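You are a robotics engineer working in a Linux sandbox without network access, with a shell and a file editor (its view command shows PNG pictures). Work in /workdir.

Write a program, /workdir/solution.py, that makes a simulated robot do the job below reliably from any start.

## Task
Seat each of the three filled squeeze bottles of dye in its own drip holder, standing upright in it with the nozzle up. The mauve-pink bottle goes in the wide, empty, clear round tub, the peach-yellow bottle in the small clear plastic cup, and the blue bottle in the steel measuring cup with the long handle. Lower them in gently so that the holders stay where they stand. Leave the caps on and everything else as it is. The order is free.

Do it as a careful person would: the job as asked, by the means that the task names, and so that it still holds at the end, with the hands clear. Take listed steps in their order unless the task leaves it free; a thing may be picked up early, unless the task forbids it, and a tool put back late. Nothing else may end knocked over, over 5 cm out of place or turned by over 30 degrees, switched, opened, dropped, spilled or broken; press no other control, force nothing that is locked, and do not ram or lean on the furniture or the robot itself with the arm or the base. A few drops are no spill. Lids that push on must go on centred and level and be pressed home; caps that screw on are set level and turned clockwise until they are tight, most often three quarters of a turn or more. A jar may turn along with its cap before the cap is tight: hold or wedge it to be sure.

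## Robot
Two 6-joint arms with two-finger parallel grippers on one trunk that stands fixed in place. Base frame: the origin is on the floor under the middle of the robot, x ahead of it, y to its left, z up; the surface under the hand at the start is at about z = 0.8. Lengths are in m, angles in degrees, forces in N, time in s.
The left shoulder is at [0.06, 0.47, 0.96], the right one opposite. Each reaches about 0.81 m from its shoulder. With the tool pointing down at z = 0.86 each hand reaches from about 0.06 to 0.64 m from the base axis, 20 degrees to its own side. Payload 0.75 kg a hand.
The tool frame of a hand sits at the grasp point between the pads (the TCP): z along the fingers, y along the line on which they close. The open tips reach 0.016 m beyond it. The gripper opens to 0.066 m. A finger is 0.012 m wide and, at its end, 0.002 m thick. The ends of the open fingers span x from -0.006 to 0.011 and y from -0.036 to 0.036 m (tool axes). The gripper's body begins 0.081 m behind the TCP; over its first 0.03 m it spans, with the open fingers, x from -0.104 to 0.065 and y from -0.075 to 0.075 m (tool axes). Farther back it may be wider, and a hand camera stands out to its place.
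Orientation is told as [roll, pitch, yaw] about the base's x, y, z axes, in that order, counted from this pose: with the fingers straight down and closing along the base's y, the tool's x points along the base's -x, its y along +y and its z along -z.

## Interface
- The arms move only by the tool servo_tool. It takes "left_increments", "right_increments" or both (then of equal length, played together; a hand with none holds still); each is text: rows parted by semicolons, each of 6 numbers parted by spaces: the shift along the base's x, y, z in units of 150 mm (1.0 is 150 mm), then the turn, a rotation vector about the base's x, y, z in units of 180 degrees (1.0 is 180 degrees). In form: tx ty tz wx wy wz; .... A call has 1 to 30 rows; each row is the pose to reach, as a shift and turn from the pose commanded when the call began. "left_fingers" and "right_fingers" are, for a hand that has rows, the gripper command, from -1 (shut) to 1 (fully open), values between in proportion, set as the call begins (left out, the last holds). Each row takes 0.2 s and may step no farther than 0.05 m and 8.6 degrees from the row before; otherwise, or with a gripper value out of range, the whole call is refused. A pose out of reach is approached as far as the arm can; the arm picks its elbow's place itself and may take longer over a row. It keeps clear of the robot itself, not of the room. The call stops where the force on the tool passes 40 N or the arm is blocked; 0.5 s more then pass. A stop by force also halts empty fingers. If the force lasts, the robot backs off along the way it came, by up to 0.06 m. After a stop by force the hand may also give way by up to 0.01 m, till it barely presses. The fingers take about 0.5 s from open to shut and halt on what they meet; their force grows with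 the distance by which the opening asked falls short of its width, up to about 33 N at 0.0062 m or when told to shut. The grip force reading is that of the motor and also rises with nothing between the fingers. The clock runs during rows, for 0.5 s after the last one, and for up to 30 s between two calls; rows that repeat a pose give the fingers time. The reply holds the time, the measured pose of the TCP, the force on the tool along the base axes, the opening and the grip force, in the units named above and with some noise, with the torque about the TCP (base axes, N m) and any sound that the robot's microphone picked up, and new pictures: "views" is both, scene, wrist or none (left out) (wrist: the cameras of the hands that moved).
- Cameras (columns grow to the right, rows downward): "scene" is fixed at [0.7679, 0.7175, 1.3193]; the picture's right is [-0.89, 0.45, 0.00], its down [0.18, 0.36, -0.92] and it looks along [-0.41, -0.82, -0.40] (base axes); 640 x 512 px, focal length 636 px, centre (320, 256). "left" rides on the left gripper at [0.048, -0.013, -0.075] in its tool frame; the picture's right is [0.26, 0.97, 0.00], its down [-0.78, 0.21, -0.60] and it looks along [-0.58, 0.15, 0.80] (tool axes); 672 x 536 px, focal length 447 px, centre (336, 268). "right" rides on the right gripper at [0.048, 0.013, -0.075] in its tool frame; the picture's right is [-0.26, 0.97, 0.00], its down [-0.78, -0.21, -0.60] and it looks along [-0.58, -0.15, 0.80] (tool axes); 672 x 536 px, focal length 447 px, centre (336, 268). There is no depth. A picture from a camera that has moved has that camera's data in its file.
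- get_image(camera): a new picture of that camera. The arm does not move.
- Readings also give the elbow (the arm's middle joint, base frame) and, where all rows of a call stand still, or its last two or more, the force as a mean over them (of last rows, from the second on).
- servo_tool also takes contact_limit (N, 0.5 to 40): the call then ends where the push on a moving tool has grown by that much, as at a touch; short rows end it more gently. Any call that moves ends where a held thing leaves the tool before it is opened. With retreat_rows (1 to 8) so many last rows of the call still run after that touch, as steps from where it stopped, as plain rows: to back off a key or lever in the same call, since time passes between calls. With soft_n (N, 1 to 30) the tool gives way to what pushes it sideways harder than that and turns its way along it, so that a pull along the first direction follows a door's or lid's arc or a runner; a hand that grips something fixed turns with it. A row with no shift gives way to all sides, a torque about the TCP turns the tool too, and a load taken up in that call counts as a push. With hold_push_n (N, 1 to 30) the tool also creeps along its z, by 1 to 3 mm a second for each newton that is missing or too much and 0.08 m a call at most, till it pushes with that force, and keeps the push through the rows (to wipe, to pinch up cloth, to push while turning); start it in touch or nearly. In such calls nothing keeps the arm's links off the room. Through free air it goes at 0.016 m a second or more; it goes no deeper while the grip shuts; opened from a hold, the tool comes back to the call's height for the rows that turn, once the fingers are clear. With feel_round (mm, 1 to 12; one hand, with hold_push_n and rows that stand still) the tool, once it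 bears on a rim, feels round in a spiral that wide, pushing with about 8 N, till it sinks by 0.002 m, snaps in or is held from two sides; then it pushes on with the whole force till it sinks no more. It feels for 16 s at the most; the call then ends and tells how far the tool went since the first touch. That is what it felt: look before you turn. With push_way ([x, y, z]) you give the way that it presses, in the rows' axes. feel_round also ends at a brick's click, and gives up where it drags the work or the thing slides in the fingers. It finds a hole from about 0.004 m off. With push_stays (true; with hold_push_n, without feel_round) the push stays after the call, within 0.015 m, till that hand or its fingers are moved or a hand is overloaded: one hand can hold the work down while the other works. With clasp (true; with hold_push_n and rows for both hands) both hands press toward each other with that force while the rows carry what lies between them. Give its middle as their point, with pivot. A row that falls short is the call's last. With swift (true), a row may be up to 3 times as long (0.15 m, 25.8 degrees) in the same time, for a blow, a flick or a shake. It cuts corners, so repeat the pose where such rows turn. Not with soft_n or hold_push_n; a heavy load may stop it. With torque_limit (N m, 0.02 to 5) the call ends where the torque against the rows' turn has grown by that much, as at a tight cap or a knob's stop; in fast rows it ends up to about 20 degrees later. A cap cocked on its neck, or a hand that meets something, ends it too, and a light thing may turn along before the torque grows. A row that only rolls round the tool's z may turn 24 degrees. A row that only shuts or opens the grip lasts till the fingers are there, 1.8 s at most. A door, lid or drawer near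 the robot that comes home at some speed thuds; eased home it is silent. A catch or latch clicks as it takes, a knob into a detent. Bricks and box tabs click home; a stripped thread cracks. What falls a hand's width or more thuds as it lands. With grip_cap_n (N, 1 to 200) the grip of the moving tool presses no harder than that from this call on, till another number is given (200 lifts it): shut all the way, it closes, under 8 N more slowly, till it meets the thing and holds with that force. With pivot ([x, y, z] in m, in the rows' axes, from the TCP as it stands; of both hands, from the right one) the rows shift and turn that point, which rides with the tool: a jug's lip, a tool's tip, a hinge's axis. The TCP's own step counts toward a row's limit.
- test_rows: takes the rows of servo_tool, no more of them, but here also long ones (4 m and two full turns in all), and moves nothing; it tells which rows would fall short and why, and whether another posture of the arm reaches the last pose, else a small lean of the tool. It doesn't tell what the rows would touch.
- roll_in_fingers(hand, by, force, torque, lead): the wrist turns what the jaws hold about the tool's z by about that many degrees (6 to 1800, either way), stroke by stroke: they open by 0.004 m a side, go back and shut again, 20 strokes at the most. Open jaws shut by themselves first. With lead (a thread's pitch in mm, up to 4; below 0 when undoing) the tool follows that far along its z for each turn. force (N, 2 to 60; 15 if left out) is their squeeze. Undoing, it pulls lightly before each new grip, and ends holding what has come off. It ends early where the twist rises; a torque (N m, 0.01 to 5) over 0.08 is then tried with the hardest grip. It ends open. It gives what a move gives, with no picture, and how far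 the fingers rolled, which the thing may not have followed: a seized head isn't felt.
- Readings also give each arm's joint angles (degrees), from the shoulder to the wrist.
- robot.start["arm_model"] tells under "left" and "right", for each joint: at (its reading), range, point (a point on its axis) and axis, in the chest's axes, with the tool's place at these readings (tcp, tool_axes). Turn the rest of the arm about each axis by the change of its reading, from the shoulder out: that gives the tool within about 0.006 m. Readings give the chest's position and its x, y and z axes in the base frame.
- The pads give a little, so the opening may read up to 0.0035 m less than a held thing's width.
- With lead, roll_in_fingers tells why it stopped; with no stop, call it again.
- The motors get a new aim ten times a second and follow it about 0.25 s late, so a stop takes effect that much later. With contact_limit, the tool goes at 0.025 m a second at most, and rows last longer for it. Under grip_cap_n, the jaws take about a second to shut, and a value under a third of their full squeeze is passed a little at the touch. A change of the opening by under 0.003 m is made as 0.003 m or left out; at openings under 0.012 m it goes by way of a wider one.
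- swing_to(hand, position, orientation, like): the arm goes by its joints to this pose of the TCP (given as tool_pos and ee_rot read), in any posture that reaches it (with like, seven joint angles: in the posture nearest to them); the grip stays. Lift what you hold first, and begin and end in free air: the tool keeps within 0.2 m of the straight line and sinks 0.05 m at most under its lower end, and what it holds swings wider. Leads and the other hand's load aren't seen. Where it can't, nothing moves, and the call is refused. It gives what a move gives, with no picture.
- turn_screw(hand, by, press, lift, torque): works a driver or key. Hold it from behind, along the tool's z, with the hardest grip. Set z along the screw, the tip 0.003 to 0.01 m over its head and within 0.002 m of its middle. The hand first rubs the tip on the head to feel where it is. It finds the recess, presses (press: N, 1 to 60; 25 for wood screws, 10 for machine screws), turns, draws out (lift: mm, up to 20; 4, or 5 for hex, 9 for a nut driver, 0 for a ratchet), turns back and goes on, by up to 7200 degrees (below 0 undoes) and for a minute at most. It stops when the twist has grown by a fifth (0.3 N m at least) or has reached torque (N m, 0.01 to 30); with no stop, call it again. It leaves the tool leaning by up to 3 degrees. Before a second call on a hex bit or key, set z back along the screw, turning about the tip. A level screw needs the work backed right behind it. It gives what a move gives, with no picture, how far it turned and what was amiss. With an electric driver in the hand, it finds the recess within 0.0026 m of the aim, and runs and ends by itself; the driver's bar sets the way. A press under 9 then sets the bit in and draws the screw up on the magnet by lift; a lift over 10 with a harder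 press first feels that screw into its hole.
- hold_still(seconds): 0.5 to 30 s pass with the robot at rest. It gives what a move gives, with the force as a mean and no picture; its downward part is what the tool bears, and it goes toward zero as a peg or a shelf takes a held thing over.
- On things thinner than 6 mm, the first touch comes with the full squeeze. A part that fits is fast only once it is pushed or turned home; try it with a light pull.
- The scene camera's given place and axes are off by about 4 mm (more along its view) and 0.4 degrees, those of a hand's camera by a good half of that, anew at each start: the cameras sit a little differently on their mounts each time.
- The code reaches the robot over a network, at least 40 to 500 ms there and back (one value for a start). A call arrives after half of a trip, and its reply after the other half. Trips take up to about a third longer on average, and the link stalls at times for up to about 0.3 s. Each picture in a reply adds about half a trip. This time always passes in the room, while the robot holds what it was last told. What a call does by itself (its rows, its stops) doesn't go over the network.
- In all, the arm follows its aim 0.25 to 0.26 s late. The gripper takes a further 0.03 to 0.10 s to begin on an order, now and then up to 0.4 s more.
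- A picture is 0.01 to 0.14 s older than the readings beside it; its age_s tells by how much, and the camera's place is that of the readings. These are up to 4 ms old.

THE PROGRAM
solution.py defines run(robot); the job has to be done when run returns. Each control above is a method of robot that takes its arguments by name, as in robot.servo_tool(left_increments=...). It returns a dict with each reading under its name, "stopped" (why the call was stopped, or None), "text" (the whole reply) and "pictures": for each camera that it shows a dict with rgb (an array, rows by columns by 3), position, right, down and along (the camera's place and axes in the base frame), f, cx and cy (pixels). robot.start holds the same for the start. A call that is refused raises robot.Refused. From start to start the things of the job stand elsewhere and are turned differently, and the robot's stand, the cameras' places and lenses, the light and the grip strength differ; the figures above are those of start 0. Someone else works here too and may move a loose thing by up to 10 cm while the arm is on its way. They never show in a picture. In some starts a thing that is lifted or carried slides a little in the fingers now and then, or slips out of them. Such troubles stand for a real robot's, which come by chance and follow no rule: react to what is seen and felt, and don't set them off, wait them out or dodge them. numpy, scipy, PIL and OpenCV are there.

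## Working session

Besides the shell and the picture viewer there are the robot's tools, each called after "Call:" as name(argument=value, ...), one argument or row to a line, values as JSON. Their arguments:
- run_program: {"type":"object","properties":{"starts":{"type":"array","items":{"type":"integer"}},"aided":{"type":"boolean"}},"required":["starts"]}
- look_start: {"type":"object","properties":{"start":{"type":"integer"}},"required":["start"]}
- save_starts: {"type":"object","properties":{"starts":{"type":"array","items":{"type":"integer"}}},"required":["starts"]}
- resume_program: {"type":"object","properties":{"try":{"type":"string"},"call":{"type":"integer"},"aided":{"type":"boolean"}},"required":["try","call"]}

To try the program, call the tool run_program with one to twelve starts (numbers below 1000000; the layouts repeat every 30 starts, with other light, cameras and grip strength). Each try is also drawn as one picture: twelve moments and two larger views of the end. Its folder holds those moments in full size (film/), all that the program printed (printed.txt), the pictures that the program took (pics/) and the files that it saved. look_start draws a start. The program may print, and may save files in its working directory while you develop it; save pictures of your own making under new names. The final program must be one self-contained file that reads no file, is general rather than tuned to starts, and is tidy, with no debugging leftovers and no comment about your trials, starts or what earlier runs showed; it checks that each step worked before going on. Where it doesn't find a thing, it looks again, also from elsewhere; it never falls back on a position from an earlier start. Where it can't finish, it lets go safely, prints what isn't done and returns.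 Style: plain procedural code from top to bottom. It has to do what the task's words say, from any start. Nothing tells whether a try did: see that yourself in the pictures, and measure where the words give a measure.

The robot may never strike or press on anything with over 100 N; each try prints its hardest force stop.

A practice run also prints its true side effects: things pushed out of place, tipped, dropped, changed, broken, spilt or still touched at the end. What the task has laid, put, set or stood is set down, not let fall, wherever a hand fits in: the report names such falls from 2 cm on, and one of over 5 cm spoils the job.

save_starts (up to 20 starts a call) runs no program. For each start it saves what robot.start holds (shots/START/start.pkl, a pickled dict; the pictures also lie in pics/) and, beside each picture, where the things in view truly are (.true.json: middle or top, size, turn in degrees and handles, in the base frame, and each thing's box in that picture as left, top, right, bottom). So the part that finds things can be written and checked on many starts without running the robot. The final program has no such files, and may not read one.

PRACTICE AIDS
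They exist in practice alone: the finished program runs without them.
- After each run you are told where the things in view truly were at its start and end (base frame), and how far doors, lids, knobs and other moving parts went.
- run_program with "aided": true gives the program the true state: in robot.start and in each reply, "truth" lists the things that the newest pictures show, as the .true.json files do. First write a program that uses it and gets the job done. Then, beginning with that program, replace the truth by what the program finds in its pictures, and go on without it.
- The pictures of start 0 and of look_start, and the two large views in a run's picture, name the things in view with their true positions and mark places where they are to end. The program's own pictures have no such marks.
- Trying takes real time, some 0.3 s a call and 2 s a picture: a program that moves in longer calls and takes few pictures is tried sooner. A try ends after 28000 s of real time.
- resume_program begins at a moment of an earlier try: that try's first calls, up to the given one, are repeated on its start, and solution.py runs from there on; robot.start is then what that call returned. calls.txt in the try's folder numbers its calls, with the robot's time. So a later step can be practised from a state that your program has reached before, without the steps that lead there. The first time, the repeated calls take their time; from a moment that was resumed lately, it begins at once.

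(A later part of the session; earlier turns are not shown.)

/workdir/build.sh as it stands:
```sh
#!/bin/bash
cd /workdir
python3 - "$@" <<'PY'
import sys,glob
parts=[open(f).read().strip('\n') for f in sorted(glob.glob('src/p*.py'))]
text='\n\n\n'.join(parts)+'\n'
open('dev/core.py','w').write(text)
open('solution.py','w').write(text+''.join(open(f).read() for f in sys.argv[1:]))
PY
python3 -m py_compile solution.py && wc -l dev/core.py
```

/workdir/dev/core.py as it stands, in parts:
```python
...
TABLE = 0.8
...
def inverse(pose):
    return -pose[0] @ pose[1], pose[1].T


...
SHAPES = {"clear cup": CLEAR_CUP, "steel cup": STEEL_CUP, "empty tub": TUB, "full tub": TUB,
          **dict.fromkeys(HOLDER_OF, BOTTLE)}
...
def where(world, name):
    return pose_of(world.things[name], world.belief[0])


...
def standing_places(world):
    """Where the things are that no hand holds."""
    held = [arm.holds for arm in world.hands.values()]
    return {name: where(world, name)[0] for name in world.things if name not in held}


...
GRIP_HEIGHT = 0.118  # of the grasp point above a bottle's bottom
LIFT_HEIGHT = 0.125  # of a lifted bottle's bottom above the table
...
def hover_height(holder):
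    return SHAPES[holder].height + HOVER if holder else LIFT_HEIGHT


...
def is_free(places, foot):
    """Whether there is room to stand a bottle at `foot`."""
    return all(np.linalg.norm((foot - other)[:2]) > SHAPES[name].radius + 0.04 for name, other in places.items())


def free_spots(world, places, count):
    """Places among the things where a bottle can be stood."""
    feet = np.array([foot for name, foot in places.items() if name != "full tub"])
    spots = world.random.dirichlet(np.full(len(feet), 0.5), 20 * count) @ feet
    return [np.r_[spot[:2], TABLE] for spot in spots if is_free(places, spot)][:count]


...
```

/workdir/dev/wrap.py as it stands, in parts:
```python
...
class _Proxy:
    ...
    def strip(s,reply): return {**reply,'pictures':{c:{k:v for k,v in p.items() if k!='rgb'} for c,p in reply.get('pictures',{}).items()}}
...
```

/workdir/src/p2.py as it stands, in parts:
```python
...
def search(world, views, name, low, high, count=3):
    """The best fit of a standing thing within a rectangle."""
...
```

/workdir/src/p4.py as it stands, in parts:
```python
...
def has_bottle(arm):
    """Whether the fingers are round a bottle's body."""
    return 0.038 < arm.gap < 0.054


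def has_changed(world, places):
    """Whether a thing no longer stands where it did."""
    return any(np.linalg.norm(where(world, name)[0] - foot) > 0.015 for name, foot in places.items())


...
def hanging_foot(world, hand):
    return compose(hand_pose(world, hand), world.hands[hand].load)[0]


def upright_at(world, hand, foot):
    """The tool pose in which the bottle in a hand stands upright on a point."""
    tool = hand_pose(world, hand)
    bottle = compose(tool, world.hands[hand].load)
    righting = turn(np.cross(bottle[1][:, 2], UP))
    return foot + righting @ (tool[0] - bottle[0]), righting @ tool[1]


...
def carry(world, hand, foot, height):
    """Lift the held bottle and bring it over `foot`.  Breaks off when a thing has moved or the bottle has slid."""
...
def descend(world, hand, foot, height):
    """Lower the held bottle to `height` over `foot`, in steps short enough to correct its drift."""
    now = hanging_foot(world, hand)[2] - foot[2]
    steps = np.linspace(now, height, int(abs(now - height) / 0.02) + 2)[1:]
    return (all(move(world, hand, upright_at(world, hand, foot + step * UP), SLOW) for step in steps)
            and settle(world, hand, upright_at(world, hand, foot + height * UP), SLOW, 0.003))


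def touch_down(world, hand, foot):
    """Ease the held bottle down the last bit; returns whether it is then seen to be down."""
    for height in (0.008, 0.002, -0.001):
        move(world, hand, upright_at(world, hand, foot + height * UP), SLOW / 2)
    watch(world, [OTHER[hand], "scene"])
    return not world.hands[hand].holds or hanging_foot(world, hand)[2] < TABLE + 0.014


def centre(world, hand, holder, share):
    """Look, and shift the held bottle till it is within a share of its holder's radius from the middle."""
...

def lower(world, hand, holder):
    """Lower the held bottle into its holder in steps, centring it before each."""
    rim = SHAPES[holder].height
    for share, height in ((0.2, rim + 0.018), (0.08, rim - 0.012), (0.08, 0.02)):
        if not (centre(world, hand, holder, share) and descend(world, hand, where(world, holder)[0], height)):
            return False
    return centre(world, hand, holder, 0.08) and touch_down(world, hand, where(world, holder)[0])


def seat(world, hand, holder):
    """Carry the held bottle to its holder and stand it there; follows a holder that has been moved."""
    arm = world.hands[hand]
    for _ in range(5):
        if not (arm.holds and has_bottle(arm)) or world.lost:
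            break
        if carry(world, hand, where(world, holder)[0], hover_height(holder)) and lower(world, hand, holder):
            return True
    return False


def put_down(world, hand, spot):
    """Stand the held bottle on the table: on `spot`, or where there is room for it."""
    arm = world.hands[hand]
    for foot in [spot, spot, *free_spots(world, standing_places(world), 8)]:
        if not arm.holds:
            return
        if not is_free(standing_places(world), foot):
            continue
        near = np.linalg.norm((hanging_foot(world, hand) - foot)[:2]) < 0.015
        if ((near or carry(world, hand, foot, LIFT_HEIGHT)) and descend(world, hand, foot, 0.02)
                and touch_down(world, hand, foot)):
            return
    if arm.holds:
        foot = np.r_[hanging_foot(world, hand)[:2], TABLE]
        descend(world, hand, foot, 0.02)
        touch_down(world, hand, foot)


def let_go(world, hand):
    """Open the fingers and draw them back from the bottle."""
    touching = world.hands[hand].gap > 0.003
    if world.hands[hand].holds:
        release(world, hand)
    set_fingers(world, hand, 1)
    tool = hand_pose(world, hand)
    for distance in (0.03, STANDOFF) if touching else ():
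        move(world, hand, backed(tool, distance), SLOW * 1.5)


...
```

Call:
run_program(
  starts=[36,37,38,39,40,41,42,43,44,45,46,47],
  aided=true,
)

```text
start 36: the program ran to its end; ended at 362 s after 215 calls; force stops 0; side effects: none; picture: runs/010_start36/film.png
truly, at the start (base frame, m): yellow dye bottle middle [0.442, -0.139, 0.885], turned 149.0 degrees; clear mixing cup middle [0.579, -0.284, 0.84], turned 21.0 degrees; fuchsia dye bottle middle [0.35, 0.243, 0.885], turned 111.0 degrees; clean dye tub middle [0.615, 0.271, 0.846], turned -3.0 degrees; turquoise dye bottle middle [0.527, 0.074, 0.885], turned 68.0 degrees; measuring cup middle [0.687, -0.119, 0.826], turned -63.0 degrees; red nozzle tip middle [0.35, 0.243, 1.003], turned 111.0 degrees; nozzle cap middle [0.35, 0.243, 0.982], turned 111.0 degrees; red nozzle tip middle [0.442, -0.139, 1.003], turned 149.0 degrees; nozzle cap middle [0.442, -0.139, 0.982], turned 149.0 degrees; red nozzle tip middle [0.527, 0.074, 1.003], turned 68.0 degrees; nozzle cap middle [0.527, 0.074, 0.982], turned 68.0 degrees
truly, at the end (base frame, m): yellow dye bottle middle [0.58, -0.284, 0.889], turned 143.0 degrees; clear mixing cup middle [0.579, -0.284, 0.84], turned 21.0 degrees; fuchsia dye bottle middle [0.616, 0.27, 0.889], turned 104.0 degrees; clean dye tub middle [0.615, 0.271, 0.846], turned -3.0 degrees; turquoise dye bottle middle [0.668, -0.079, 0.889], turned 52.0 degrees; measuring cup middle [0.687, -0.119, 0.826], turned -63.0 degrees; red nozzle tip middle [0.58, -0.284, 1.007], turned 143.0 degrees; nozzle cap middle [0.58, -0.284, 0.986], turned 143.0 degrees; round dye tub middle [0.446, -0.451, 0.846], turned -80.0 degrees; pink cloth bundle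 middle [0.446, -0.452, 0.834]; red nozzle tip middle [0.616, 0.27, 1.006], turned 104.0 degrees; nozzle cap middle [0.616, 0.27, 0.985], turned 104.0 degrees

start 37: the program ran to its end; ended at 334 s after 218 calls; force stops 0; side effects: none; picture: runs/010_start37/film.png
truly, at the start (base frame, m): yellow dye bottle middle [0.5, -0.348, 0.885], turned 86.0 degrees; clear mixing cup middle [0.597, -0.287, 0.84], turned -73.0 degrees; fuchsia dye bottle middle [0.45, 0.145, 0.885], turned 81.0 degrees; clean dye tub middle [0.578, 0.144, 0.846], turned -11.0 degrees; turquoise dye bottle middle [0.376, -0.031, 0.885], turned 78.0 degrees; measuring cup middle [0.549, -0.097, 0.826], turned 28.0 degrees; red nozzle tip middle [0.376, -0.031, 1.003], turned 78.0 degrees; nozzle cap middle [0.376, -0.031, 0.982], turned 78.0 degrees; red nozzle tip middle [0.45, 0.145, 1.003], turned 81.0 degrees; nozzle cap middle [0.45, 0.145, 0.982], turned 81.0 degrees; round dye tub middle [0.396, -0.501, 0.846], turned -80.0 degrees; pink cloth bundle middle [0.396, -0.502, 0.834]; teaspoon middle [0.61, -0.76, 0.807], turned -5.0 degrees; red nozzle tip middle [0.5, -0.348, 1.003], turned 86.0 degrees
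truly, at the end (base frame, m): yellow dye bottle middle [0.598, -0.287, 0.889], turned 109.0 degrees; clear mixing cup middle [0.598, -0.287, 0.84], turned -73.0 degrees; fuchsia dye bottle middle [0.579, 0.142, 0.889], turned 74.0 degrees; clean dye tub middle [0.578, 0.143, 0.846], turned -11.0 degrees; turquoise dye bottle middle [0.513, -0.112, 0.889], turned 62.0 degrees; measuring cup middle [0.549, -0.097, 0.826], turned 28.0 degrees; round dye tub middle [0.396, -0.501, 0.846], turned -80.0 degrees; red nozzle tip middle [0.598, -0.287, 1.007], turned 109.0 degrees; pink cloth bundle middle [0.396, -0.502, 0.834]; nozzle cap middle [0.598, -0.287, 0.986], turned 109.0 degrees; red nozzle tip middle [0.513, -0.112, 1.007], turned 62.0 degrees; nozzle cap middle [0.513, -0.112, 0.986], turned 62.0 degrees; red nozzle tip middle [0.579, 0.142, 1.006], turned 74.0 degrees; nozzle cap middle [0.579, 0.142, 0.985], turned 74.0 degrees

start 38: the program ran to its end; ended at 355 s after 224 calls; force stops 0; side effects: none; picture: runs/010_start38/film.png
truly, at the start (base frame, m): yellow dye bottle middle [0.416, -0.309, 0.885], turned -69.0 degrees; clear mixing cup middle [0.584, -0.311, 0.84], turned 33.0 degrees; fuchsia dye bottle middle [0.473, 0.246, 0.885], turned -92.0 degrees; clean dye tub middle [0.544, 0.082, 0.846], turned 18.0 degrees; turquoise dye bottle middle [0.376, -0.17, 0.885], turned -153.0 degrees; measuring cup middle [0.59, -0.137, 0.826], turned -154.0 degrees; red nozzle tip middle [0.376, -0.17, 1.003], turned -153.0 degrees; nozzle cap middle [0.376, -0.17, 0.982], turned -153.0 degrees; red nozzle tip middle [0.416, -0.309, 1.003], turned -69.0 degrees; nozzle cap middle [0.416, -0.309, 0.982], turned -69.0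 degrees; red nozzle tip middle [0.473, 0.246, 1.003], turned -92.0 degrees; nozzle cap middle [0.473, 0.246, 0.982], turned -92.0 degrees; round dye tub middle [0.396, -0.501, 0.846], turned -80.0 degrees; pink cloth bundle middle [0.396, -0.502, 0.834]
truly, at the end (base frame, m): yellow dye bottle middle [0.586, -0.311, 0.889], turned -57.0 degrees; clear mixing cup middle [0.585, -0.311, 0.84], turned 33.0 degrees; fuchsia dye bottle middle [0.545, 0.083, 0.889], turned -87.0 degrees; clean dye tub middle [0.544, 0.081, 0.846], turned 18.0 degrees; turquoise dye bottle middle [0.63, -0.12, 0.889], turned -125.0 degrees; measuring cup middle [0.59, -0.137, 0.826], turned -154.0 degrees; red nozzle tip middle [0.586, -0.311, 1.007], turned -57.0 degrees; round dye tub middle [0.396, -0.501, 0.846], turned -80.0 degrees; nozzle cap middle [0.586, -0.311, 0.986], turned -57.0 degrees; pink cloth bundle middle [0.396, -0.502, 0.834]; red nozzle tip middle [0.545, 0.083, 1.006], turned -87.0 degrees

start 39: the program ran to its end; ended at 317 s after 217 calls; force stops 0; side effects: none; picture: runs/010_start39/film.png
truly, at the start (base frame, m): yellow dye bottle middle [0.393, -0.185, 0.885], turned -96.0 degrees; clear mixing cup middle [0.445, -0.313, 0.84], turned 90.0 degrees; fuchsia dye bottle middle [0.381, 0.261, 0.885], turned 77.0 degrees; clean dye tub middle [0.435, 0.117, 0.846], turned 27.0 degrees; turquoise dye bottle middle [0.382, -0.033, 0.885], turned 91.0 degrees; measuring cup middle [0.59, -0.1, 0.826], turned 84.0 degrees; red nozzle tip middle [0.393, -0.185, 1.003], turned -96.0 degrees; red nozzle tip middle [0.382, -0.033, 1.003], turned 91.0 degrees; nozzle cap middle [0.393, -0.185, 0.982], turned -96.0 degrees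; nozzle cap middle [0.382, -0.033, 0.982], turned 91.0 degrees; red nozzle tip middle [0.381, 0.261, 1.003], turned 77.0 degrees; nozzle cap middle [0.381, 0.261, 0.982], turned 77.0 degrees; round dye tub middle [0.396, -0.451, 0.846], turned -80.0 degrees; pink cloth bundle middle [0.396, -0.452, 0.834]
truly, at the end (base frame, m): yellow dye bottle middle [0.446, -0.312, 0.889], turned -106.0 degrees; clear mixing cup middle [0.446, -0.311, 0.84], turned 90.0 degrees; fuchsia dye bottle middle [0.438, 0.116, 0.889], turned 83.0 degrees; clean dye tub middle [0.435, 0.117, 0.846], turned 27.0 degrees; turquoise dye bottle middle [0.587, -0.141, 0.889], turned 81.0 degrees; measuring cup middle [0.59, -0.1, 0.826], turned 84.0 degrees; red nozzle tip middle [0.446, -0.311, 1.007], turned -106.0 degrees; nozzle cap middle [0.446, -0.311, 0.986], turned -106.0 degrees; round dye tub middle [0.396, -0.451, 0.846], turned -80.0 degrees; pink cloth bundle middle [0.396, -0.452, 0.834]; red nozzle tip middle [0.438, 0.116, 1.006], turned 83.0 degrees; nozzle cap middle [0.438, 0.116, 0.985], turned 83.0 degrees; red nozzle tip middle [0.587, -0.141, 1.007], turned 81.0 degrees

start 40: the program ran to its end; ended at 429 s after 301 calls; force stops 0; side effects: none; picture: runs/010_start40/film.png
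truly, at the start (base frame, m): yellow dye bottle middle [0.344, -0.287, 0.885], turned -55.0 degrees; clear mixing cup middle [0.554, -0.305, 0.84], turned -168.0 degrees; fuchsia dye bottle middle [0.474, 0.228, 0.885], turned -160.0 degrees; clean dye tub middle [0.547, 0.099, 0.846], turned -169.0 degrees; turquoise dye bottle middle [0.346, 0.035, 0.885], turned 43.0 degrees; measuring cup middle [0.535, -0.135, 0.826], turned -176.0 degrees; red nozzle tip middle [0.346, 0.035, 1.003], turned 43.0 degrees; nozzle cap middle [0.346, 0.035, 0.982], turned 43.0 degrees; red nozzle tip middle [0.344, -0.287, 1.003], turned -55.0 degrees; nozzle cap middle [0.344, -0.287, 0.982], turned -55.0 degrees; red nozzle tip middle [0.474, 0.228, 1.003], turned -160.0 degrees; nozzle cap middle [0.474, 0.228, 0.982], turned -160.0 degrees
truly, at the end (base frame, m): yellow dye bottle middle [0.554, -0.307, 0.889], turned -35.0 degrees; clear mixing cup middle [0.554, -0.307, 0.84], turned -166.0 degrees; fuchsia dye bottle middle [0.463, 0.095, 0.889], turned -160.0 degrees; clean dye tub middle [0.463, 0.096, 0.846], turned -169.0 degrees; turquoise dye bottle middle [0.576, -0.129, 0.889], turned 25.0 degrees; measuring cup middle [0.535, -0.135, 0.826], turned -176.0 degrees; red nozzle tip middle [0.554, -0.307, 1.007], turned -35.0 degrees; nozzle cap middle [0.554, -0.307, 0.986], turned -35.0 degrees; round dye tub middle [0.446, -0.501, 0.846], turned -80.0 degrees; pink cloth bundle middle [0.446, -0.502, 0.834]; red nozzle tip middle [0.463, 0.095, 1.006], turned -160.0 degrees; nozzle cap middle [0.463, 0.095, 0.985], turned -160.0 degrees; red nozzle tip middle [0.576, -0.129, 1.007], turned 25.0 degrees; nozzle cap middle [0.576, -0.129, 0.986], turned 25.0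 degrees

start 41: the program ran to its end; ended at 359 s after 209 calls; force stops 0; side effects: none; picture: runs/010_start41/film.png
truly, at the start (base frame, m): yellow dye bottle middle [0.344, -0.26, 0.885], turned -117.0 degrees; clear mixing cup middle [0.605, -0.255, 0.84], turned 88.0 degrees; fuchsia dye bottle middle [0.341, 0.242, 0.885], turned -9.0 degrees; clean dye tub middle [0.579, 0.24, 0.846], turned 14.0 degrees; turquoise dye bottle middle [0.382, 0.057, 0.885], turned 180.0 degrees; measuring cup middle [0.5, -0.117, 0.826], turned -46.0 degrees; red nozzle tip middle [0.382, 0.057, 1.003], turned 180.0 degrees; nozzle cap middle [0.382, 0.057, 0.982], turned 180.0 degrees; red nozzle tip middle [0.344, -0.26, 1.003], turned -117.0 degrees; red nozzle tip middle [0.341, 0.242, 1.003], turned -9.0 degrees; nozzle cap middle [0.344, -0.26, 0.982], turned -117.0 degrees; nozzle cap middle [0.341, 0.242, 0.982], turned -9.0 degrees
truly, at the end (base frame, m): yellow dye bottle middle [0.606, -0.254, 0.889], turned -107.0 degrees; clear mixing cup middle [0.606, -0.255, 0.84], turned 89.0 degrees; fuchsia dye bottle middle [0.58, 0.238, 0.889], turned -84.0 degrees; clean dye tub middle [0.579, 0.24, 0.846], turned 14.0 degrees; turquoise dye bottle middle [0.474, -0.089, 0.889], turned -141.0 degrees; measuring cup middle [0.501, -0.117, 0.826], turned -46.0 degrees; round dye tub middle [0.396, -0.501, 0.846], turned -80.0 degrees; pink cloth bundle middle [0.396, -0.502, 0.834]; red nozzle tip middle [0.58, 0.238, 1.006], turned -84.0 degrees; nozzle cap middle [0.58, 0.238, 0.985], turned -84.0 degrees; red nozzle tip middle [0.606, -0.254, 1.007], turned -107.0 degrees; nozzle cap middle [0.606, -0.254, 0.986], turned -107.0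 degrees; red nozzle tip middle [0.474, -0.089, 1.007], turned -141.0 degrees; nozzle cap middle [0.474, -0.089, 0.986], turned -141.0 degrees

start 42: the program ran to its end; ended at 457 s after 251 calls; force stops 0; side effects: none; picture: runs/010_start42/film.png
truly, at the start (base frame, m): yellow dye bottle middle [0.439, -0.286, 0.885], turned -131.0 degrees; clear mixing cup middle [0.674, -0.32, 0.84], turned 83.0 degrees; fuchsia dye bottle middle [0.483, 0.11, 0.885], turned 136.0 degrees; clean dye tub middle [0.66, 0.141, 0.846], turned -106.0 degrees; turquoise dye bottle middle [0.56, -0.058, 0.885], turned -7.0 degrees; measuring cup middle [0.764, -0.154, 0.826], turned 5.0 degrees; red nozzle tip middle [0.439, -0.286, 1.003], turned -131.0 degrees; red nozzle tip middle [0.483, 0.11, 1.003], turned 136.0 degrees; nozzle cap middle [0.483, 0.11, 0.982], turned 136.0 degrees; nozzle cap middle [0.439, -0.286, 0.982], turned -131.0 degrees; red nozzle tip middle [0.56, -0.058, 1.003], turned -7.0 degrees; nozzle cap middle [0.56, -0.058, 0.982], turned -7.0 degrees
truly, at the end (base frame, m): yellow dye bottle middle [0.674, -0.321, 0.889], turned -169.0 degrees; clear mixing cup middle [0.674, -0.32, 0.84], turned 83.0 degrees; fuchsia dye bottle middle [0.661, 0.14, 0.889], turned 131.0 degrees; clean dye tub middle [0.66, 0.141, 0.846], turned -106.0 degrees; turquoise dye bottle middle [0.723, -0.158, 0.889], turned 17.0 degrees; measuring cup middle [0.764, -0.154, 0.826], turned 5.0 degrees; round dye tub middle [0.496, -0.501, 0.846], turned -80.0 degrees; pink cloth bundle middle [0.496, -0.502, 0.834]; red nozzle tip middle [0.674, -0.321, 1.007], turned -169.0 degrees; nozzle cap middle [0.674, -0.321, 0.986], turned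 -169.0 degrees

start 43: the program ran to its end; ended at 327 s after 219 calls; force stops 0; side effects: none; picture: runs/010_start43/film.png
truly, at the start (base frame, m): yellow dye bottle middle [0.284, -0.196, 0.885], turned 24.0 degrees; clear mixing cup middle [0.498, -0.202, 0.84], turned 7.0 degrees; fuchsia dye bottle middle [0.386, 0.246, 0.885], turned 58.0 degrees; clean dye tub middle [0.574, 0.112, 0.846], turned -90.0 degrees; turquoise dye bottle middle [0.288, 0.115, 0.885], turned 43.0 degrees; measuring cup middle [0.426, -0.064, 0.826], turned 33.0 degrees; red nozzle tip middle [0.284, -0.196, 1.003], turned 24.0 degrees; red nozzle tip middle [0.288, 0.115, 1.003], turned 43.0 degrees; nozzle cap middle [0.284, -0.196, 0.982], turned 24.0 degrees; nozzle cap middle [0.288, 0.115, 0.982], turned 43.0 degrees; red nozzle tip middle [0.386, 0.246, 1.003], turned 58.0 degrees; nozzle cap middle [0.386, 0.246, 0.982], turned 58.0 degrees; round dye tub middle [0.396, -0.401, 0.846], turned -80.0 degrees; pink cloth bundle middle [0.396, -0.402, 0.834]
truly, at the end (base frame, m): yellow dye bottle middle [0.499, -0.2, 0.889], turned -1.0 degrees; clear mixing cup middle [0.499, -0.201, 0.84], turned 7.0 degrees; fuchsia dye bottle middle [0.575, 0.112, 0.889], turned 74.0 degrees; clean dye tub middle [0.574, 0.112, 0.846], turned -90.0 degrees; turquoise dye bottle middle [0.389, -0.086, 0.889], turned 49.0 degrees; measuring cup middle [0.426, -0.064, 0.826], turned 33.0 degrees; red nozzle tip middle [0.499, -0.2, 1.007], turned -1.0 degrees; nozzle cap middle [0.499, -0.2, 0.986], turned -1.0 degrees; round dye tub middle [0.396, -0.401, 0.846], turned -80.0 degrees; pink cloth bundle middle [0.396, -0.402, 0.834]; red nozzle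 tip middle [0.389, -0.086, 1.007], turned 49.0 degrees; nozzle cap middle [0.389, -0.086, 0.986], turned 49.0 degrees

start 44: the program ran to its end; ended at 304 s after 216 calls; force stops 0; side effects: none; picture: runs/010_start44/film.png
truly, at the start (base frame, m): yellow dye bottle middle [0.462, -0.262, 0.885], turned 81.0 degrees; clear mixing cup middle [0.553, -0.274, 0.84], turned 163.0 degrees; fuchsia dye bottle middle [0.439, 0.243, 0.885], turned 54.0 degrees; clean dye tub middle [0.603, 0.261, 0.846], turned 161.0 degrees; turquoise dye bottle middle [0.32, -0.037, 0.885], turned -109.0 degrees; measuring cup middle [0.465, -0.069, 0.826], turned 65.0 degrees; red nozzle tip middle [0.32, -0.037, 1.003], turned -109.0 degrees; nozzle cap middle [0.32, -0.037, 0.982], turned -109.0 degrees; red nozzle tip middle [0.462, -0.262, 1.003], turned 81.0 degrees; nozzle cap middle [0.462, -0.262, 0.982], turned 81.0 degrees; red nozzle tip middle [0.439, 0.243, 1.003], turned 54.0 degrees; nozzle cap middle [0.439, 0.243, 0.982], turned 54.0 degrees; round dye tub middle [0.446, -0.451, 0.846], turned -80.0 degrees; pink cloth bundle middle [0.446, -0.452, 0.834]
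truly, at the end (base frame, m): yellow dye bottle middle [0.554, -0.274, 0.889], turned 91.0 degrees; clear mixing cup middle [0.554, -0.274, 0.84], turned 163.0 degrees; fuchsia dye bottle middle [0.604, 0.258, 0.889], turned 49.0 degrees; clean dye tub middle [0.603, 0.261, 0.846], turned 161.0 degrees; turquoise dye bottle middle [0.447, -0.101, 0.889], turned -115.0 degrees; measuring cup middle [0.465, -0.069, 0.826], turned 65.0 degrees; red nozzle tip middle [0.554, -0.274, 1.007], turned 91.0 degrees; nozzle cap middle [0.554, -0.274, 0.986], turned 91.0 degrees; round dye tub middle [0.446, -0.451, 0.846], turned -80.0 degrees; pink cloth bundle middle [0.446, -0.452, 0.834]; red nozzle tip middle [0.604, 0.258, 1.006], turned 49.0 degrees; red nozzle tip middle [0.447, -0.101, 1.007], turned -115.0 degrees; nozzle cap middle [0.604, 0.258, 0.985], turned 49.0 degrees; nozzle cap middle [0.447, -0.101, 0.986], turned -115.0 degrees

start 45: the program ran to its end; ended at 378 s after 237 calls; force stops 0; side effects: none; picture: runs/010_start45/film.png
truly, at the start (base frame, m): yellow dye bottle middle [0.435, -0.241, 0.885], turned 64.0 degrees; clear mixing cup middle [0.597, -0.317, 0.84], turned -56.0 degrees; fuchsia dye bottle middle [0.403, 0.122, 0.885], turned 147.0 degrees; clean dye tub middle [0.56, 0.093, 0.846], turned -126.0 degrees; turquoise dye bottle middle [0.399, 0.042, 0.885], turned 31.0 degrees; measuring cup middle [0.623, -0.135, 0.826], turned 6.0 degrees; red nozzle tip middle [0.435, -0.241, 1.003], turned 64.0 degrees; nozzle cap middle [0.435, -0.241, 0.982], turned 64.0 degrees; red nozzle tip middle [0.403, 0.122, 1.003], turned 147.0 degrees; red nozzle tip middle [0.399, 0.042, 1.003], turned 31.0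 degrees; nozzle cap middle [0.403, 0.122, 0.982], turned 147.0 degrees; nozzle cap middle [0.399, 0.042, 0.982], turned 31.0 degrees; round dye tub middle [0.446, -0.501, 0.846], turned -80.0 degrees; pink cloth bundle middle [0.446, -0.502, 0.834]
truly, at the end (base frame, m): yellow dye bottle middle [0.597, -0.318, 0.889], turned 108.0 degrees; clear mixing cup middle [0.597, -0.317, 0.84], turned -57.0 degrees; fuchsia dye bottle middle [0.562, 0.093, 0.889], turned 178.0 degrees; clean dye tub middle [0.56, 0.093, 0.846], turned -125.0 degrees; turquoise dye bottle middle [0.582, -0.138, 0.889], turned 2.0 degrees; measuring cup middle [0.623, -0.135, 0.826], turned 6.0 degrees; red nozzle tip middle [0.597, -0.318, 1.007], turned 108.0 degrees; nozzle cap middle [0.597, -0.318, 0.986], turned 108.0 degrees; round dye tub middle [0.446, -0.501, 0.846], turned -80.0 degrees; pink cloth bundle middle [0.446, -0.502, 0.834]; red nozzle tip middle [0.582, -0.138, 1.007], turned 2.0 degrees

start 46: the program ran to its end; ended at 356 s after 222 calls; force stops 0; side effects: none; picture: runs/010_start46/film.png
truly, at the start (base frame, m): yellow dye bottle middle [0.396, -0.237, 0.885], turned 11.0 degrees; clear mixing cup middle [0.53, -0.236, 0.84], turned 134.0 degrees; fuchsia dye bottle middle [0.292, 0.355, 0.885], turned -109.0 degrees; clean dye tub middle [0.528, 0.308, 0.846], turned 16.0 degrees; turquoise dye bottle middle [0.337, 0.041, 0.885], turned -122.0 degrees; measuring cup middle [0.487, 0.01, 0.826], turned 76.0 degrees; red nozzle tip middle [0.337, 0.041, 1.003], turned -122.0 degrees; nozzle cap middle [0.337, 0.041, 0.982], turned -122.0 degrees; red nozzle tip middle [0.396, -0.237, 1.003], turned 11.0 degrees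; nozzle cap middle [0.396, -0.237, 0.982], turned 11.0 degrees; red nozzle tip middle [0.292, 0.355, 1.003], turned -109.0 degrees; nozzle cap middle [0.292, 0.355, 0.982], turned -109.0 degrees; round dye tub middle [0.396, -0.401, 0.846], turned -80.0 degrees; pink cloth bundle middle [0.396, -0.402, 0.834]
truly, at the end (base frame, m): yellow dye bottle middle [0.53, -0.234, 0.889], turned 73.0 degrees; clear mixing cup middle [0.53, -0.234, 0.84], turned 134.0 degrees; fuchsia dye bottle middle [0.528, 0.305, 0.889], turned -144.0 degrees; clean dye tub middle [0.528, 0.308, 0.846], turned 16.0 degrees; turquoise dye bottle middle [0.478, -0.029, 0.889], turned -138.0 degrees; measuring cup middle [0.488, 0.01, 0.826], turned 76.0 degrees; red nozzle tip middle [0.528, 0.305, 1.006], turned -144.0 degrees; nozzle cap middle [0.528, 0.305, 0.985], turned -144.0 degrees; red nozzle tip middle [0.53, -0.234, 1.007], turned 73.0 degrees; round dye tub middle [0.396, -0.401, 0.846], turned -80.0 degrees; nozzle cap middle [0.53, -0.234, 0.986], turned 73.0 degrees; pink cloth bundle middle [0.396, -0.402, 0.834]; square dye tub middle [0.581, -0.404, 0.838], turned -86.0 degrees; red cloth bundle middle [0.581, -0.405, 0.827]

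start 47: the program ran to its end; ended at 315 s after 216 calls; force stops 0; side effects: none; picture: runs/010_start47/film.png
truly, at the start (base frame, m): yellow dye bottle middle [0.536, -0.293, 0.885], turned 73.0 degrees; clear mixing cup middle [0.651, -0.359, 0.84], turned -5.0 degrees; fuchsia dye bottle middle [0.452, 0.277, 0.885], turned -135.0 degrees; clean dye tub middle [0.577, 0.224, 0.846], turned -180.0 degrees; turquoise dye bottle middle [0.343, 0.071, 0.885], turned 133.0 degrees; measuring cup middle [0.487, -0.152, 0.826], turned -87.0 degrees; red nozzle tip middle [0.343, 0.071, 1.003], turned 133.0 degrees; nozzle cap middle [0.343, 0.071, 0.982], turned 133.0 degrees; red nozzle tip middle [0.452, 0.277, 1.003], turned -135.0 degrees; nozzle cap middle [0.452, 0.277, 0.982], turned -135.0 degrees; round dye tub middle [0.446, -0.501, 0.846], turned -80.0 degrees; pink cloth bundle middle [0.446, -0.502, 0.834]
truly, at the end (base frame, m): yellow dye bottle middle [0.652, -0.359, 0.889], turned 74.0 degrees; clear mixing cup middle [0.652, -0.359, 0.84], turned -5.0 degrees; fuchsia dye bottle middle [0.58, 0.223, 0.889], turned -140.0 degrees; clean dye tub middle [0.577, 0.223, 0.846], turned -180.0 degrees; turquoise dye bottle middle [0.486, -0.107, 0.889], turned 112.0 degrees; measuring cup middle [0.487, -0.152, 0.826], turned -87.0 degrees; red nozzle tip middle [0.58, 0.223, 1.006], turned -140.0 degrees; round dye tub middle [0.446, -0.501, 0.846], turned -80.0 degrees; pink cloth bundle middle [0.446, -0.502, 0.834]; nozzle cap middle [0.58, 0.223, 0.985], turned -140.0 degrees; red nozzle tip middle [0.652, -0.359, 1.007], turned 74.0 degrees; red nozzle tip middle [0.486, -0.107, 1.007], turned 112.0 degrees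; nozzle cap middle [0.652, -0.359, 0.986], turned 74.0 degrees; nozzle cap middle [0.486, -0.107, 0.986], turned 112.0 degrees
```

```bash
cd /workdir && cat > dev/events.py <<'E'
import sys,re,glob
for f in sorted(glob.glob(f'/workdir/runs/{sys.argv[1]}_start*/diag.txt'),key=lambda f:int(re.search(r'start(\d+)',f).group(1))):
    ev=[]; L=open(f).read().split('\n'); worst=0; tilt=0
    for l in L:
        if l.startswith('PLAN'): ev.append('|'+l[5:].strip("('")[:1]+re.search(r"'(left|right)', 'pitch (\d+)",l).expand(r':\1\2').replace('left','L').replace('right','R') if 'None' not in l else '|None')
        if l.startswith('survey'): ev.append('S%d'%l.count("': ("))
        m=re.match(r' (\w+) -> False call (\d+)',l)
        if m: ev.append(m[1]+'@'+m[2])
        if l.startswith(' put_down'): ev.append('PUTDOWN')
        if l.startswith(' travel'): ev.append('travelfail')
        if '!!' in l: ev.append('!!'+l[10:70])
        for m in re.finditer(r'(\w+) +[\d.-]+/[\d.]+(\([-\d,]+\))?\*NEW\*',l): ev.append('new-'+m[1]+'@L'+l.split()[1])
        m=re.search(r'rel \[(\S+) (\S+) (\S+)\].*slide \[\S+ \S+\] \[\S+ \S+ (\S+)\].*TRUE rel \[(\S+) (\S+) (\S+)\] tilt (\S+)',l)
        if m:
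            v=[float(x) for x in m.groups()]
            if (v[4]**2+v[5]**2)**.5<30 and v[6]<90: worst=max(worst,(v[4]**2+v[5]**2)**.5); tilt=max(tilt,v[7])
    print(f.split('/')[3][4:],' '.join(ev),'| off %.0f tilt %.0f'%(worst,tilt),L[-2][4:])
E
python3 dev/events.py 010; grep -B1 -A32 "PLAN ('mauve" runs/010_start40/diag.txt | sed -E 's/(clear|steel|yello|blue |full ) [0-9.]+\/[0-9.]+\([-0-9,]+\) ?//g' | cut -c1-180 | head -40
```

```text
start36 S7 |y:R45 |m:L45 |b:R30 | off 3 tilt 0 calls 215 clock 361.9 cpu 41
start37 S7 |m:L40 |y:R45 |b:R45 | off 4 tilt 1 calls 218 clock 333.5 cpu 52
start38 S7 |m:L35 |b:R35 |y:R45 | off 3 tilt 1 calls 224 clock 354.4 cpu 38
start39 S7 |m:L45 |y:R45 |b:R45 | off 4 tilt 1 calls 217 clock 317.2 cpu 37
start40 S7 |m:L45 new-empty@L3 carry@38 |y:R45 carry@109 !! 135 stopped: stopped in row 4 (right hand): the held thing  lower@135 seat@135 carry@144 PUTDOWN |y:R45 |b:R45 | off 3 tilt 1 calls 301 clock 428.5 cpu 48
start41 S7 |m:L45 |y:R45 |b:R45 | off 3 tilt 1 calls 209 clock 358.2 cpu 59
start42 S7 |m:L30 |y:R40 |b:R25 !! 166 stopped: stopped in row 11 (right hand): the held thing carry@169 seat@169 PUTDOWN |b:R20 carry@202 | off 3 tilt 1 calls 251 clock 456.2 cpu 43
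start43 S7 |m:L40 |b:R40 |y:R45 | off 2 tilt 1 calls 219 clock 326.5 cpu 41
start44 S7 |m:L45 |y:R45 |b:R45 | off 5 tilt 1 calls 216 clock 304.0 cpu 42
start45 S7 |m:L35 |y:R45 carry@115 |b:R45 | off 4 tilt 1 calls 237 clock 377.5 cpu 38
start46 S7 |m:L45 carry@42 |y:R45 |b:R45 | off 3 tilt 0 calls 222 clock 355.1 cpu 40
start47 S7 |m:L45 |y:R45 |b:R45 | off 3 tilt 1 calls 216 clock 315.0 cpu 54
survey call 22 {'clear cup': ('[556.2 -306.7]', '[2.2 -1.8 0.3]'), 'steel cup': ('[580.9 -134.6]', '[4.0 -2.3 0.0]'), 'yellow bottle': ('[346.7 -286.9]', '[2.5 0.1 -0.2]'), 'blue b
PLAN ('mauve bottle', 'left', 'pitch 45', 'cost 0.99')
 look 1 call 26 t64 ls: mauve 0.68/1.4(7,-2,0) empty 0.77/1.6(6,-3,0) 
 look 2 call 31 t69 ls: mauve 0.65/1.4(8,-2,0) empty 0.62/1.3(6,-3,0) 
 take -> True call 34 gaps [0.0477, 0.066]
 post_lookout -> True call 35 gaps [0.0477, 0.066]
 look 3 call 38 t84 rs: empty 0.81/1.7(6,-2,0)*NEW* mauve 0.60/1.0(7,-5,0)
    held: rel [12.6 129.2 0.6] tilt [-0.3 0.2] slide [0.3 -0.3] [0.5 -0.0 0.2] gap 0.0477 TRUE rel [11.0 132.0 0.0] tilt 1
 carry -> False call 38 gaps [0.0477, 0.066]
 post_lookout -> True call 38 gaps [0.0477, 0.066]
 look 4 call 41 t86 rs: empty 0.79/1.6(6,-2,0) mauve 0.59/1.0(7,-5,0)
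    held: rel [12.8 129.4 0.5] tilt [-0.4 0.1] slide [0.4 -0.3] [0.6 -0.0 0.3] gap 0.0477 TRUE rel [11.0 132.0 0.0] tilt 1
 look 5 call 46 t91 rs: empty 0.76/1.6(6,-3,0) mauve 0.68/1.4(7,-4,0)
    held: rel [14.1 131.8 126.1] tilt [-0.1 -0.3] slide [0.5 -0.1] [0.3 -0.0 0.4] gap 0.0469 TRUE rel [13.0 133.0 126.0] tilt 1
 carry -> True call 48 gaps [0.0469, 0.066]
 look 6 call 51 t97 rs: empty 0.76/1.6(6,-3,0) mauve 0.42/0.8(7,-3,-1)
    held: rel [0.4 1.3 136.1] tilt [-0.5 -0.5] slide [0.6 -0.1] [0.1 -0.0 -0.3] gap 0.0469 TRUE rel [-1.0 1.0 137.0] tilt 1
 look 7 call 57 t102 rs: empty 0.70/1.5(6,-3,0) mauve 0.34/0.8(7,-2,0)
    held: rel [-0.0 -0.1 109.4] tilt [0.1 0.4] slide [0.6 -0.3] [-0.1 -0.0 -0.1] gap 0.0469 TRUE rel [-1.0 0.0 110.0] tilt 1
 look 8 call 63 t108 rs: empty 0.73/1.5(6,-3,0) mauve 0.43/1.0(7,-2,0)
    held: rel [0.1 -1.1 76.6] tilt [-0.1 0.1] slide [0.6 -0.3] [-0.1 -0.0 -0.2] gap 0.0469 TRUE rel [-1.0 -2.0 77.0] tilt 1
 look 9 call 70 t114 rs: empty 0.72/1.5(6,-3,0) mauve 0.44/0.7(7,-3,-1)
    held: rel [-0.6 -0.6 19.2] tilt [0.2 0.0] slide [0.6 -0.4] [-0.1 -0.0 -0.0] gap 0.0469 TRUE rel [-1.0 -1.0 20.0] tilt 1
 look 10 call 76 t120 rs: empty 0.70/1.5(6,-3,0) mauve 0.43/0.7(7,-3,0)
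    held: rel [1.1 -0.8 3.5] tilt [-0.1 0.3] slide [0.5 -0.2] [-0.2 -0.0 0.0] gap 0.0469 TRUE rel [0.0 -1.0 4.0] tilt 0
 lower -> True call 76 gaps [0.0469, 0.066]
 seat -> True call 76 gaps [0.0469, 0.066]
 let_go -> None call 79 gaps [0.0659, 0.066]
 look 11 call 83 t128 lrs: mauve 0.70/1.3(7,-2,0) empty 0.85/1.8(6,-3,0) 
 look 12 call 88 t143 s: mauve 0.37/0.7(7,-2,0) empty 0.49/0.9(6,-3,0) 
PLAN ('yellow bottle', 'right', 'pitch 45', 'cost 0.64')
 look 13 call 92 t149 rs: mauve 0.38/0.7(6,-2,0) empty 0.49/0.9(6,-3,0) 
 look 14 call 97 t155 rs: mauve 0.37/0.7(6,-2,0) empty 0.49/0.9(6,-3,0) 
 take -> True call 100 gaps [0.0659, 0.0462]
```

```bash
cd /workdir && grep -A48 "PLAN ('yellow" runs/010_start40/diag.txt | sed -E 's/(steel|mauve|empty|blue |full ) [0-9.]+\/[0-9.]+\([-0-9,]+\) ?//g' | cut -c1-250 | head -44; echo; grep -A16 "PLAN ('blue" runs/010_start42/diag.txt | sed -E 's/(clear|mauve|empty|yello|full ) [0-9.]+\/[0-9.]+\([-0-9,]+\) ?//g' | cut -c1-250 | head -18
```

```text
PLAN ('yellow bottle', 'right', 'pitch 45', 'cost 0.64')
 look 13 call 92 t149 rs: clear 0.86/1.5(2,-3,0) yello 0.97/1.6(2,-1,0) 
 look 14 call 97 t155 rs: clear 0.79/1.4(2,-3,0) yello 1.02/1.6(2,-1,0) 
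 take -> True call 100 gaps [0.0659, 0.0462]
 post_lookout -> True call 101 gaps [0.0659, 0.0461]
 look 15 call 104 t168 ls: clear 1.01/2.0(2,-3,0) yello 0.59/0.9(2,-2,0)
    held: rel [-209.4 18.7 -0.7] tilt [-0.5 0.1] slide [0.3 -0.2] [0.0 0.0 -0.1] gap 0.0461 TRUE rel [-210.0 17.0 0.0] tilt 1
 look 16 call 109 t174 ls: clear 1.03/2.0(2,-3,1) yello 0.62/1.0(1,0,-2)
    held: rel [-205.5 19.2 84.4] tilt [-0.8 0.2] slide [0.2 -0.9] [1.1 -0.0 -40.0] gap 0.0454 TRUE rel [-205.0 16.0 87.0] tilt 1
 carry -> False call 109 gaps [0.0659, 0.0454]
 post_lookout -> True call 109 gaps [0.0659, 0.0454]
 look 17 call 112 t176 ls: clear 1.03/2.0(2,-3,1) yello 0.63/1.0(1,0,-1)
    held: rel [-204.8 18.9 85.3] tilt [-0.9 0.2] slide [0.2 -1.0] [1.3 0.0 -39.9] gap 0.0454 TRUE rel [-205.0 16.0 87.0] tilt 1
 look 18 call 116 t179 ls: clear 1.03/2.0(2,-3,1) yello 0.63/1.0(1,0,-1)
    held: rel [-203.1 21.1 124.8] tilt [-0.2 -0.2] slide [0.2 -1.0] [1.6 -0.0 -39.5] gap 0.0454 TRUE rel [-202.0 18.0 126.0] tilt 0
 carry -> True call 117 gaps [0.0659, 0.0436]
 look 19 call 120 t187 ls: clear 1.05/2.0(2,-4,1) yello 0.79/1.8(1,-2,-1)
    held: rel [-1.3 6.2 126.6] tilt [0.5 -2.4] slide [0.1 -2.1] [2.9 0.1 -42.9] gap 0.0436 TRUE rel [0.0 1.0 128.0] tilt 3
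 look 20 call 126 t192 ls: clear 0.89/1.8(2,-4,1) yello 0.79/1.7(1,-1,-1)
    held: rel [-0.7 1.1 95.6] tilt [-0.1 -0.1] slide [0.2 -2.5] [3.0 0.1 -43.0] gap 0.0436 TRUE rel [0.0 -1.0 97.0] tilt 1
 look 21 call 132 t197 ls: clear 0.91/1.7(2,-4,0) yello 0.59/1.3(1,-2,0)
    held: rel [-0.6 -0.3 67.4] tilt [0.0 0.1] slide [0.1 -2.5] [3.2 0.2 -42.1] gap 0.0436 TRUE rel [0.0 -2.0 68.0] tilt 0
   !! call 135 stopped: stopped in row 4 (right hand): the held thing left the tool; the commanded pose is now the measured one | stopped in row 4 (right hand): the held thing left the tool; the commanded pose is now the measured one
 lower -> False call 135 gaps [0.0659, 0.0311]
 seat -> False call 135 gaps [0.0659, 0.0311]
 post_lookout -> True call 136 gaps [0.0659, 0.0311]
 look 22 call 139 t208 ls: clear 1.10/1.7(0,-3,0) yello 0.16/0.4(1,-3,17)
    held: rel [1.8 0.4 20.5] tilt [-0.4 -0.3] slide [0.1 -2.6] [3.2 0.2 -43.8] gap 0.0311 TRUE rel [0.0 0.0 4.0] tilt 0
 look 23 call 144 t213 ls: clear 1.02/2.0(4,0,1) yello 0.46/1.0(2,-1,0)
    held: rel [2.1 4.0 108.3] tilt [-0.2 -0.3] slide [0.1 -2.7] [4.0 0.2 -59.4] gap 0.0310 TRUE rel [4.0 5.0 109.0] tilt 0
 carry -> False call 144 gaps [0.0659, 0.031]
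 post_lookout -> True call 144 gaps [0.0659, 0.031]
 look 24 call 147 t215 ls: clear 1.07/1.9(4,0,1) yello 0.51/1.0(2,-1,0)
    held: rel [2.6 4.2 109.1] tilt [-0.2 -0.3] slide [0.1 -2.7] [4.2 0.2 -59.5] gap 0.0310 TRUE rel [4.0 5.0 110.0] tilt 0
 look 25 call 151 t218 ls: clear 1.19/2.0(4,0,1) yello 0.38/0.7(1,-2,-1)
    held: rel [3.2 3.2 124.8] tilt [-0.3 -0.1] slide [0.1 -2.6] [4.1 0.2 -60.3] gap 0.0310 TRUE rel [5.0 5.0 126.0] tilt 0
 carry -> True call 153 gaps [0.0659, 0.031]
 look 26 call 166 t239 ls: clear 1.20/2.0(3,0,0) yello 1.10/1.9(1,-1,-1)
    held: rel [-207.2 19.3 -1.9] tilt [-0.1 0.1] slide [0.1 -2.5] [4.6 -0.1 -62.7] gap 0.0310 TRUE rel [-205.0 20.0 0.0] tilt 0
 put_down -> None call 166 gaps [0.0659, 0.031]
 let_go -> None call 169 gaps [0.0659, 0.066]
 look 27 call 173 t246 rls: clear 1.25/2.6(3,-1,0) yello 1.51/2.5(1,-1,-1) 
 look 28 call 178 t259 s: clear 0.57/1.0(3,-1,0) yello 0.62/1.0(1,-1,-1) 
PLAN ('yellow bottle', 'right', 'pitch 45', 'cost 0.64')

PLAN ('blue bottle', 'right', 'pitch 25', 'cost 1.28')
 look 23 call 153 t286 rs: steel 0.88/1.8(-3,4,0) blue  0.91/1.6(-4,4,-1) 
 look 24 call 158 t293 rs: steel 0.69/1.6(-3,4,0) blue  0.90/1.6(-4,4,-1) 
 take -> True call 161 gaps [0.066, 0.0469]
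 post_lookout -> True call 162 gaps [0.066, 0.0469]
 look 25 call 165 t308 ls: steel 0.74/1.9(-3,4,0) blue  0.74/1.4(-4,4,-2)
    held: rel [-162.8 102.9 -0.8] tilt [0.2 0.5] slide [-0.6 0.2] [0.4 0.2 0.5] gap 0.0469 TRUE rel [-161.2 103.7 1.0] tilt 2
   !! call 166 stopped: stopped in row 11 (right hand): the held thing left the tool; the commanded pose is now the measured one | stopped in row 11 (right hand): the held thing left the tool; the commanded pose is now the measured one
 look 26 call 169 t314 ls: steel 0.76/1.9(-4,4,0) blue  0.38/0.8(-5,3,1) 
 carry -> False call 169 gaps [0.066, 0.0099]
 seat -> False call 169 gaps [0.066, 0.0099]
 put_down -> None call 169 gaps [0.066, 0.0099]
 let_go -> None call 172 gaps [0.066, 0.066]
 look 27 call 176 t324 rls: steel 0.75/1.9(-4,4,0) blue  0.98/1.7(-5,4,0) 
 look 28 call 181 t341 s: steel 0.41/1.0(-4,4,0) blue  0.55/1.0(-5,4,0) 
PLAN ('blue bottle', 'right', 'pitch 20', 'cost 1.13')
 look 29 call 185 t350 rs: steel 0.79/1.7(-4,4,0) blue  0.83/1.6(-5,4,0) 
 look 30 call 190 t358 rs: steel 0.81/1.7(-4,4,0) blue  0.88/1.6(-5,4,0) 
```

```bash
cd /workdir && python3 - <<'E'
s=open('src/p4.py').read()
s=s.replace('''def has_changed(world, places):''','''def has_firm_grip(arm):
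    """Whether the fingers are still well below the shoulder of the bottle that they hold."""
    return has_bottle(arm) and inverse(arm.load)[0][2] < GRIP_HEIGHT + 0.025


def has_changed(world, places):''')
s=s.replace('''def upright_at(world, hand, foot):''','''def hangs_over(world, hand, foot):
    return np.linalg.norm((hanging_foot(world, hand) - foot)[:2]) < 0.015


def upright_at(world, hand, foot):''')
old=s[s.index('def lower('):s.index('def let_go(')]
new='''def lower(world, hand, holder):
    """Lower the held bottle into its holder in steps, centring it before each."""
    rim = SHAPES[holder].height
    for share, height in ((0.2, rim + 0.018), (0.08, rim - 0.012), (0.08, 0.02)):
        if hanging_foot(world, hand)[2] < TABLE + height:
            continue
        if not (centre(world, hand, holder, share) and descend(world, hand, where(world, holder)[0], height)):
            return False
    return centre(world, hand, holder, 0.08) and touch_down(world, hand, where(world, holder)[0])


def seat(world, hand, holder):
    """Carry the held bottle to its holder and stand it there.

    A holder that has been moved is followed.  A bottle that has slid far is carried no farther.
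    """
    arm = world.hands[hand]
    for _ in range(5):
        if not arm.holds or world.lost:
            break
        foot = where(world, holder)[0]
        if not has_firm_grip(arm):
            return hangs_over(world, hand, foot) and lower(world, hand, holder)
        if carry(world, hand, foot, hover_height(holder)) and lower(world, hand, holder):
            return True
    return False


def put_down(world, hand, spot):
    """Stand the held bottle on the table: on `spot`, or where there is room for it."""
    arm = world.hands[hand]
    for foot in [spot, spot, *free_spots(world, standing_places(world), 8)]:
        if (arm.holds and is_free(standing_places(world), foot)
                and (hangs_over(world, hand, foot) or carry(world, hand, foot, LIFT_HEIGHT))
                and descend(world, hand, foot, 0.02) and touch_down(world, hand, foot)):
            return
    if arm.holds:
        foot = np.r_[hanging_foot(world, hand)[:2], TABLE]
        descend(world, hand, foot, 0.02)
        touch_down(world, hand, foot)


'''
s=s.replace(old,new)
open('src/p4.py','w').write(s)
E
./build.sh dev/wrap.py; awk 'length>120' dev/core.py
```

```text
1321 dev/core.py
```

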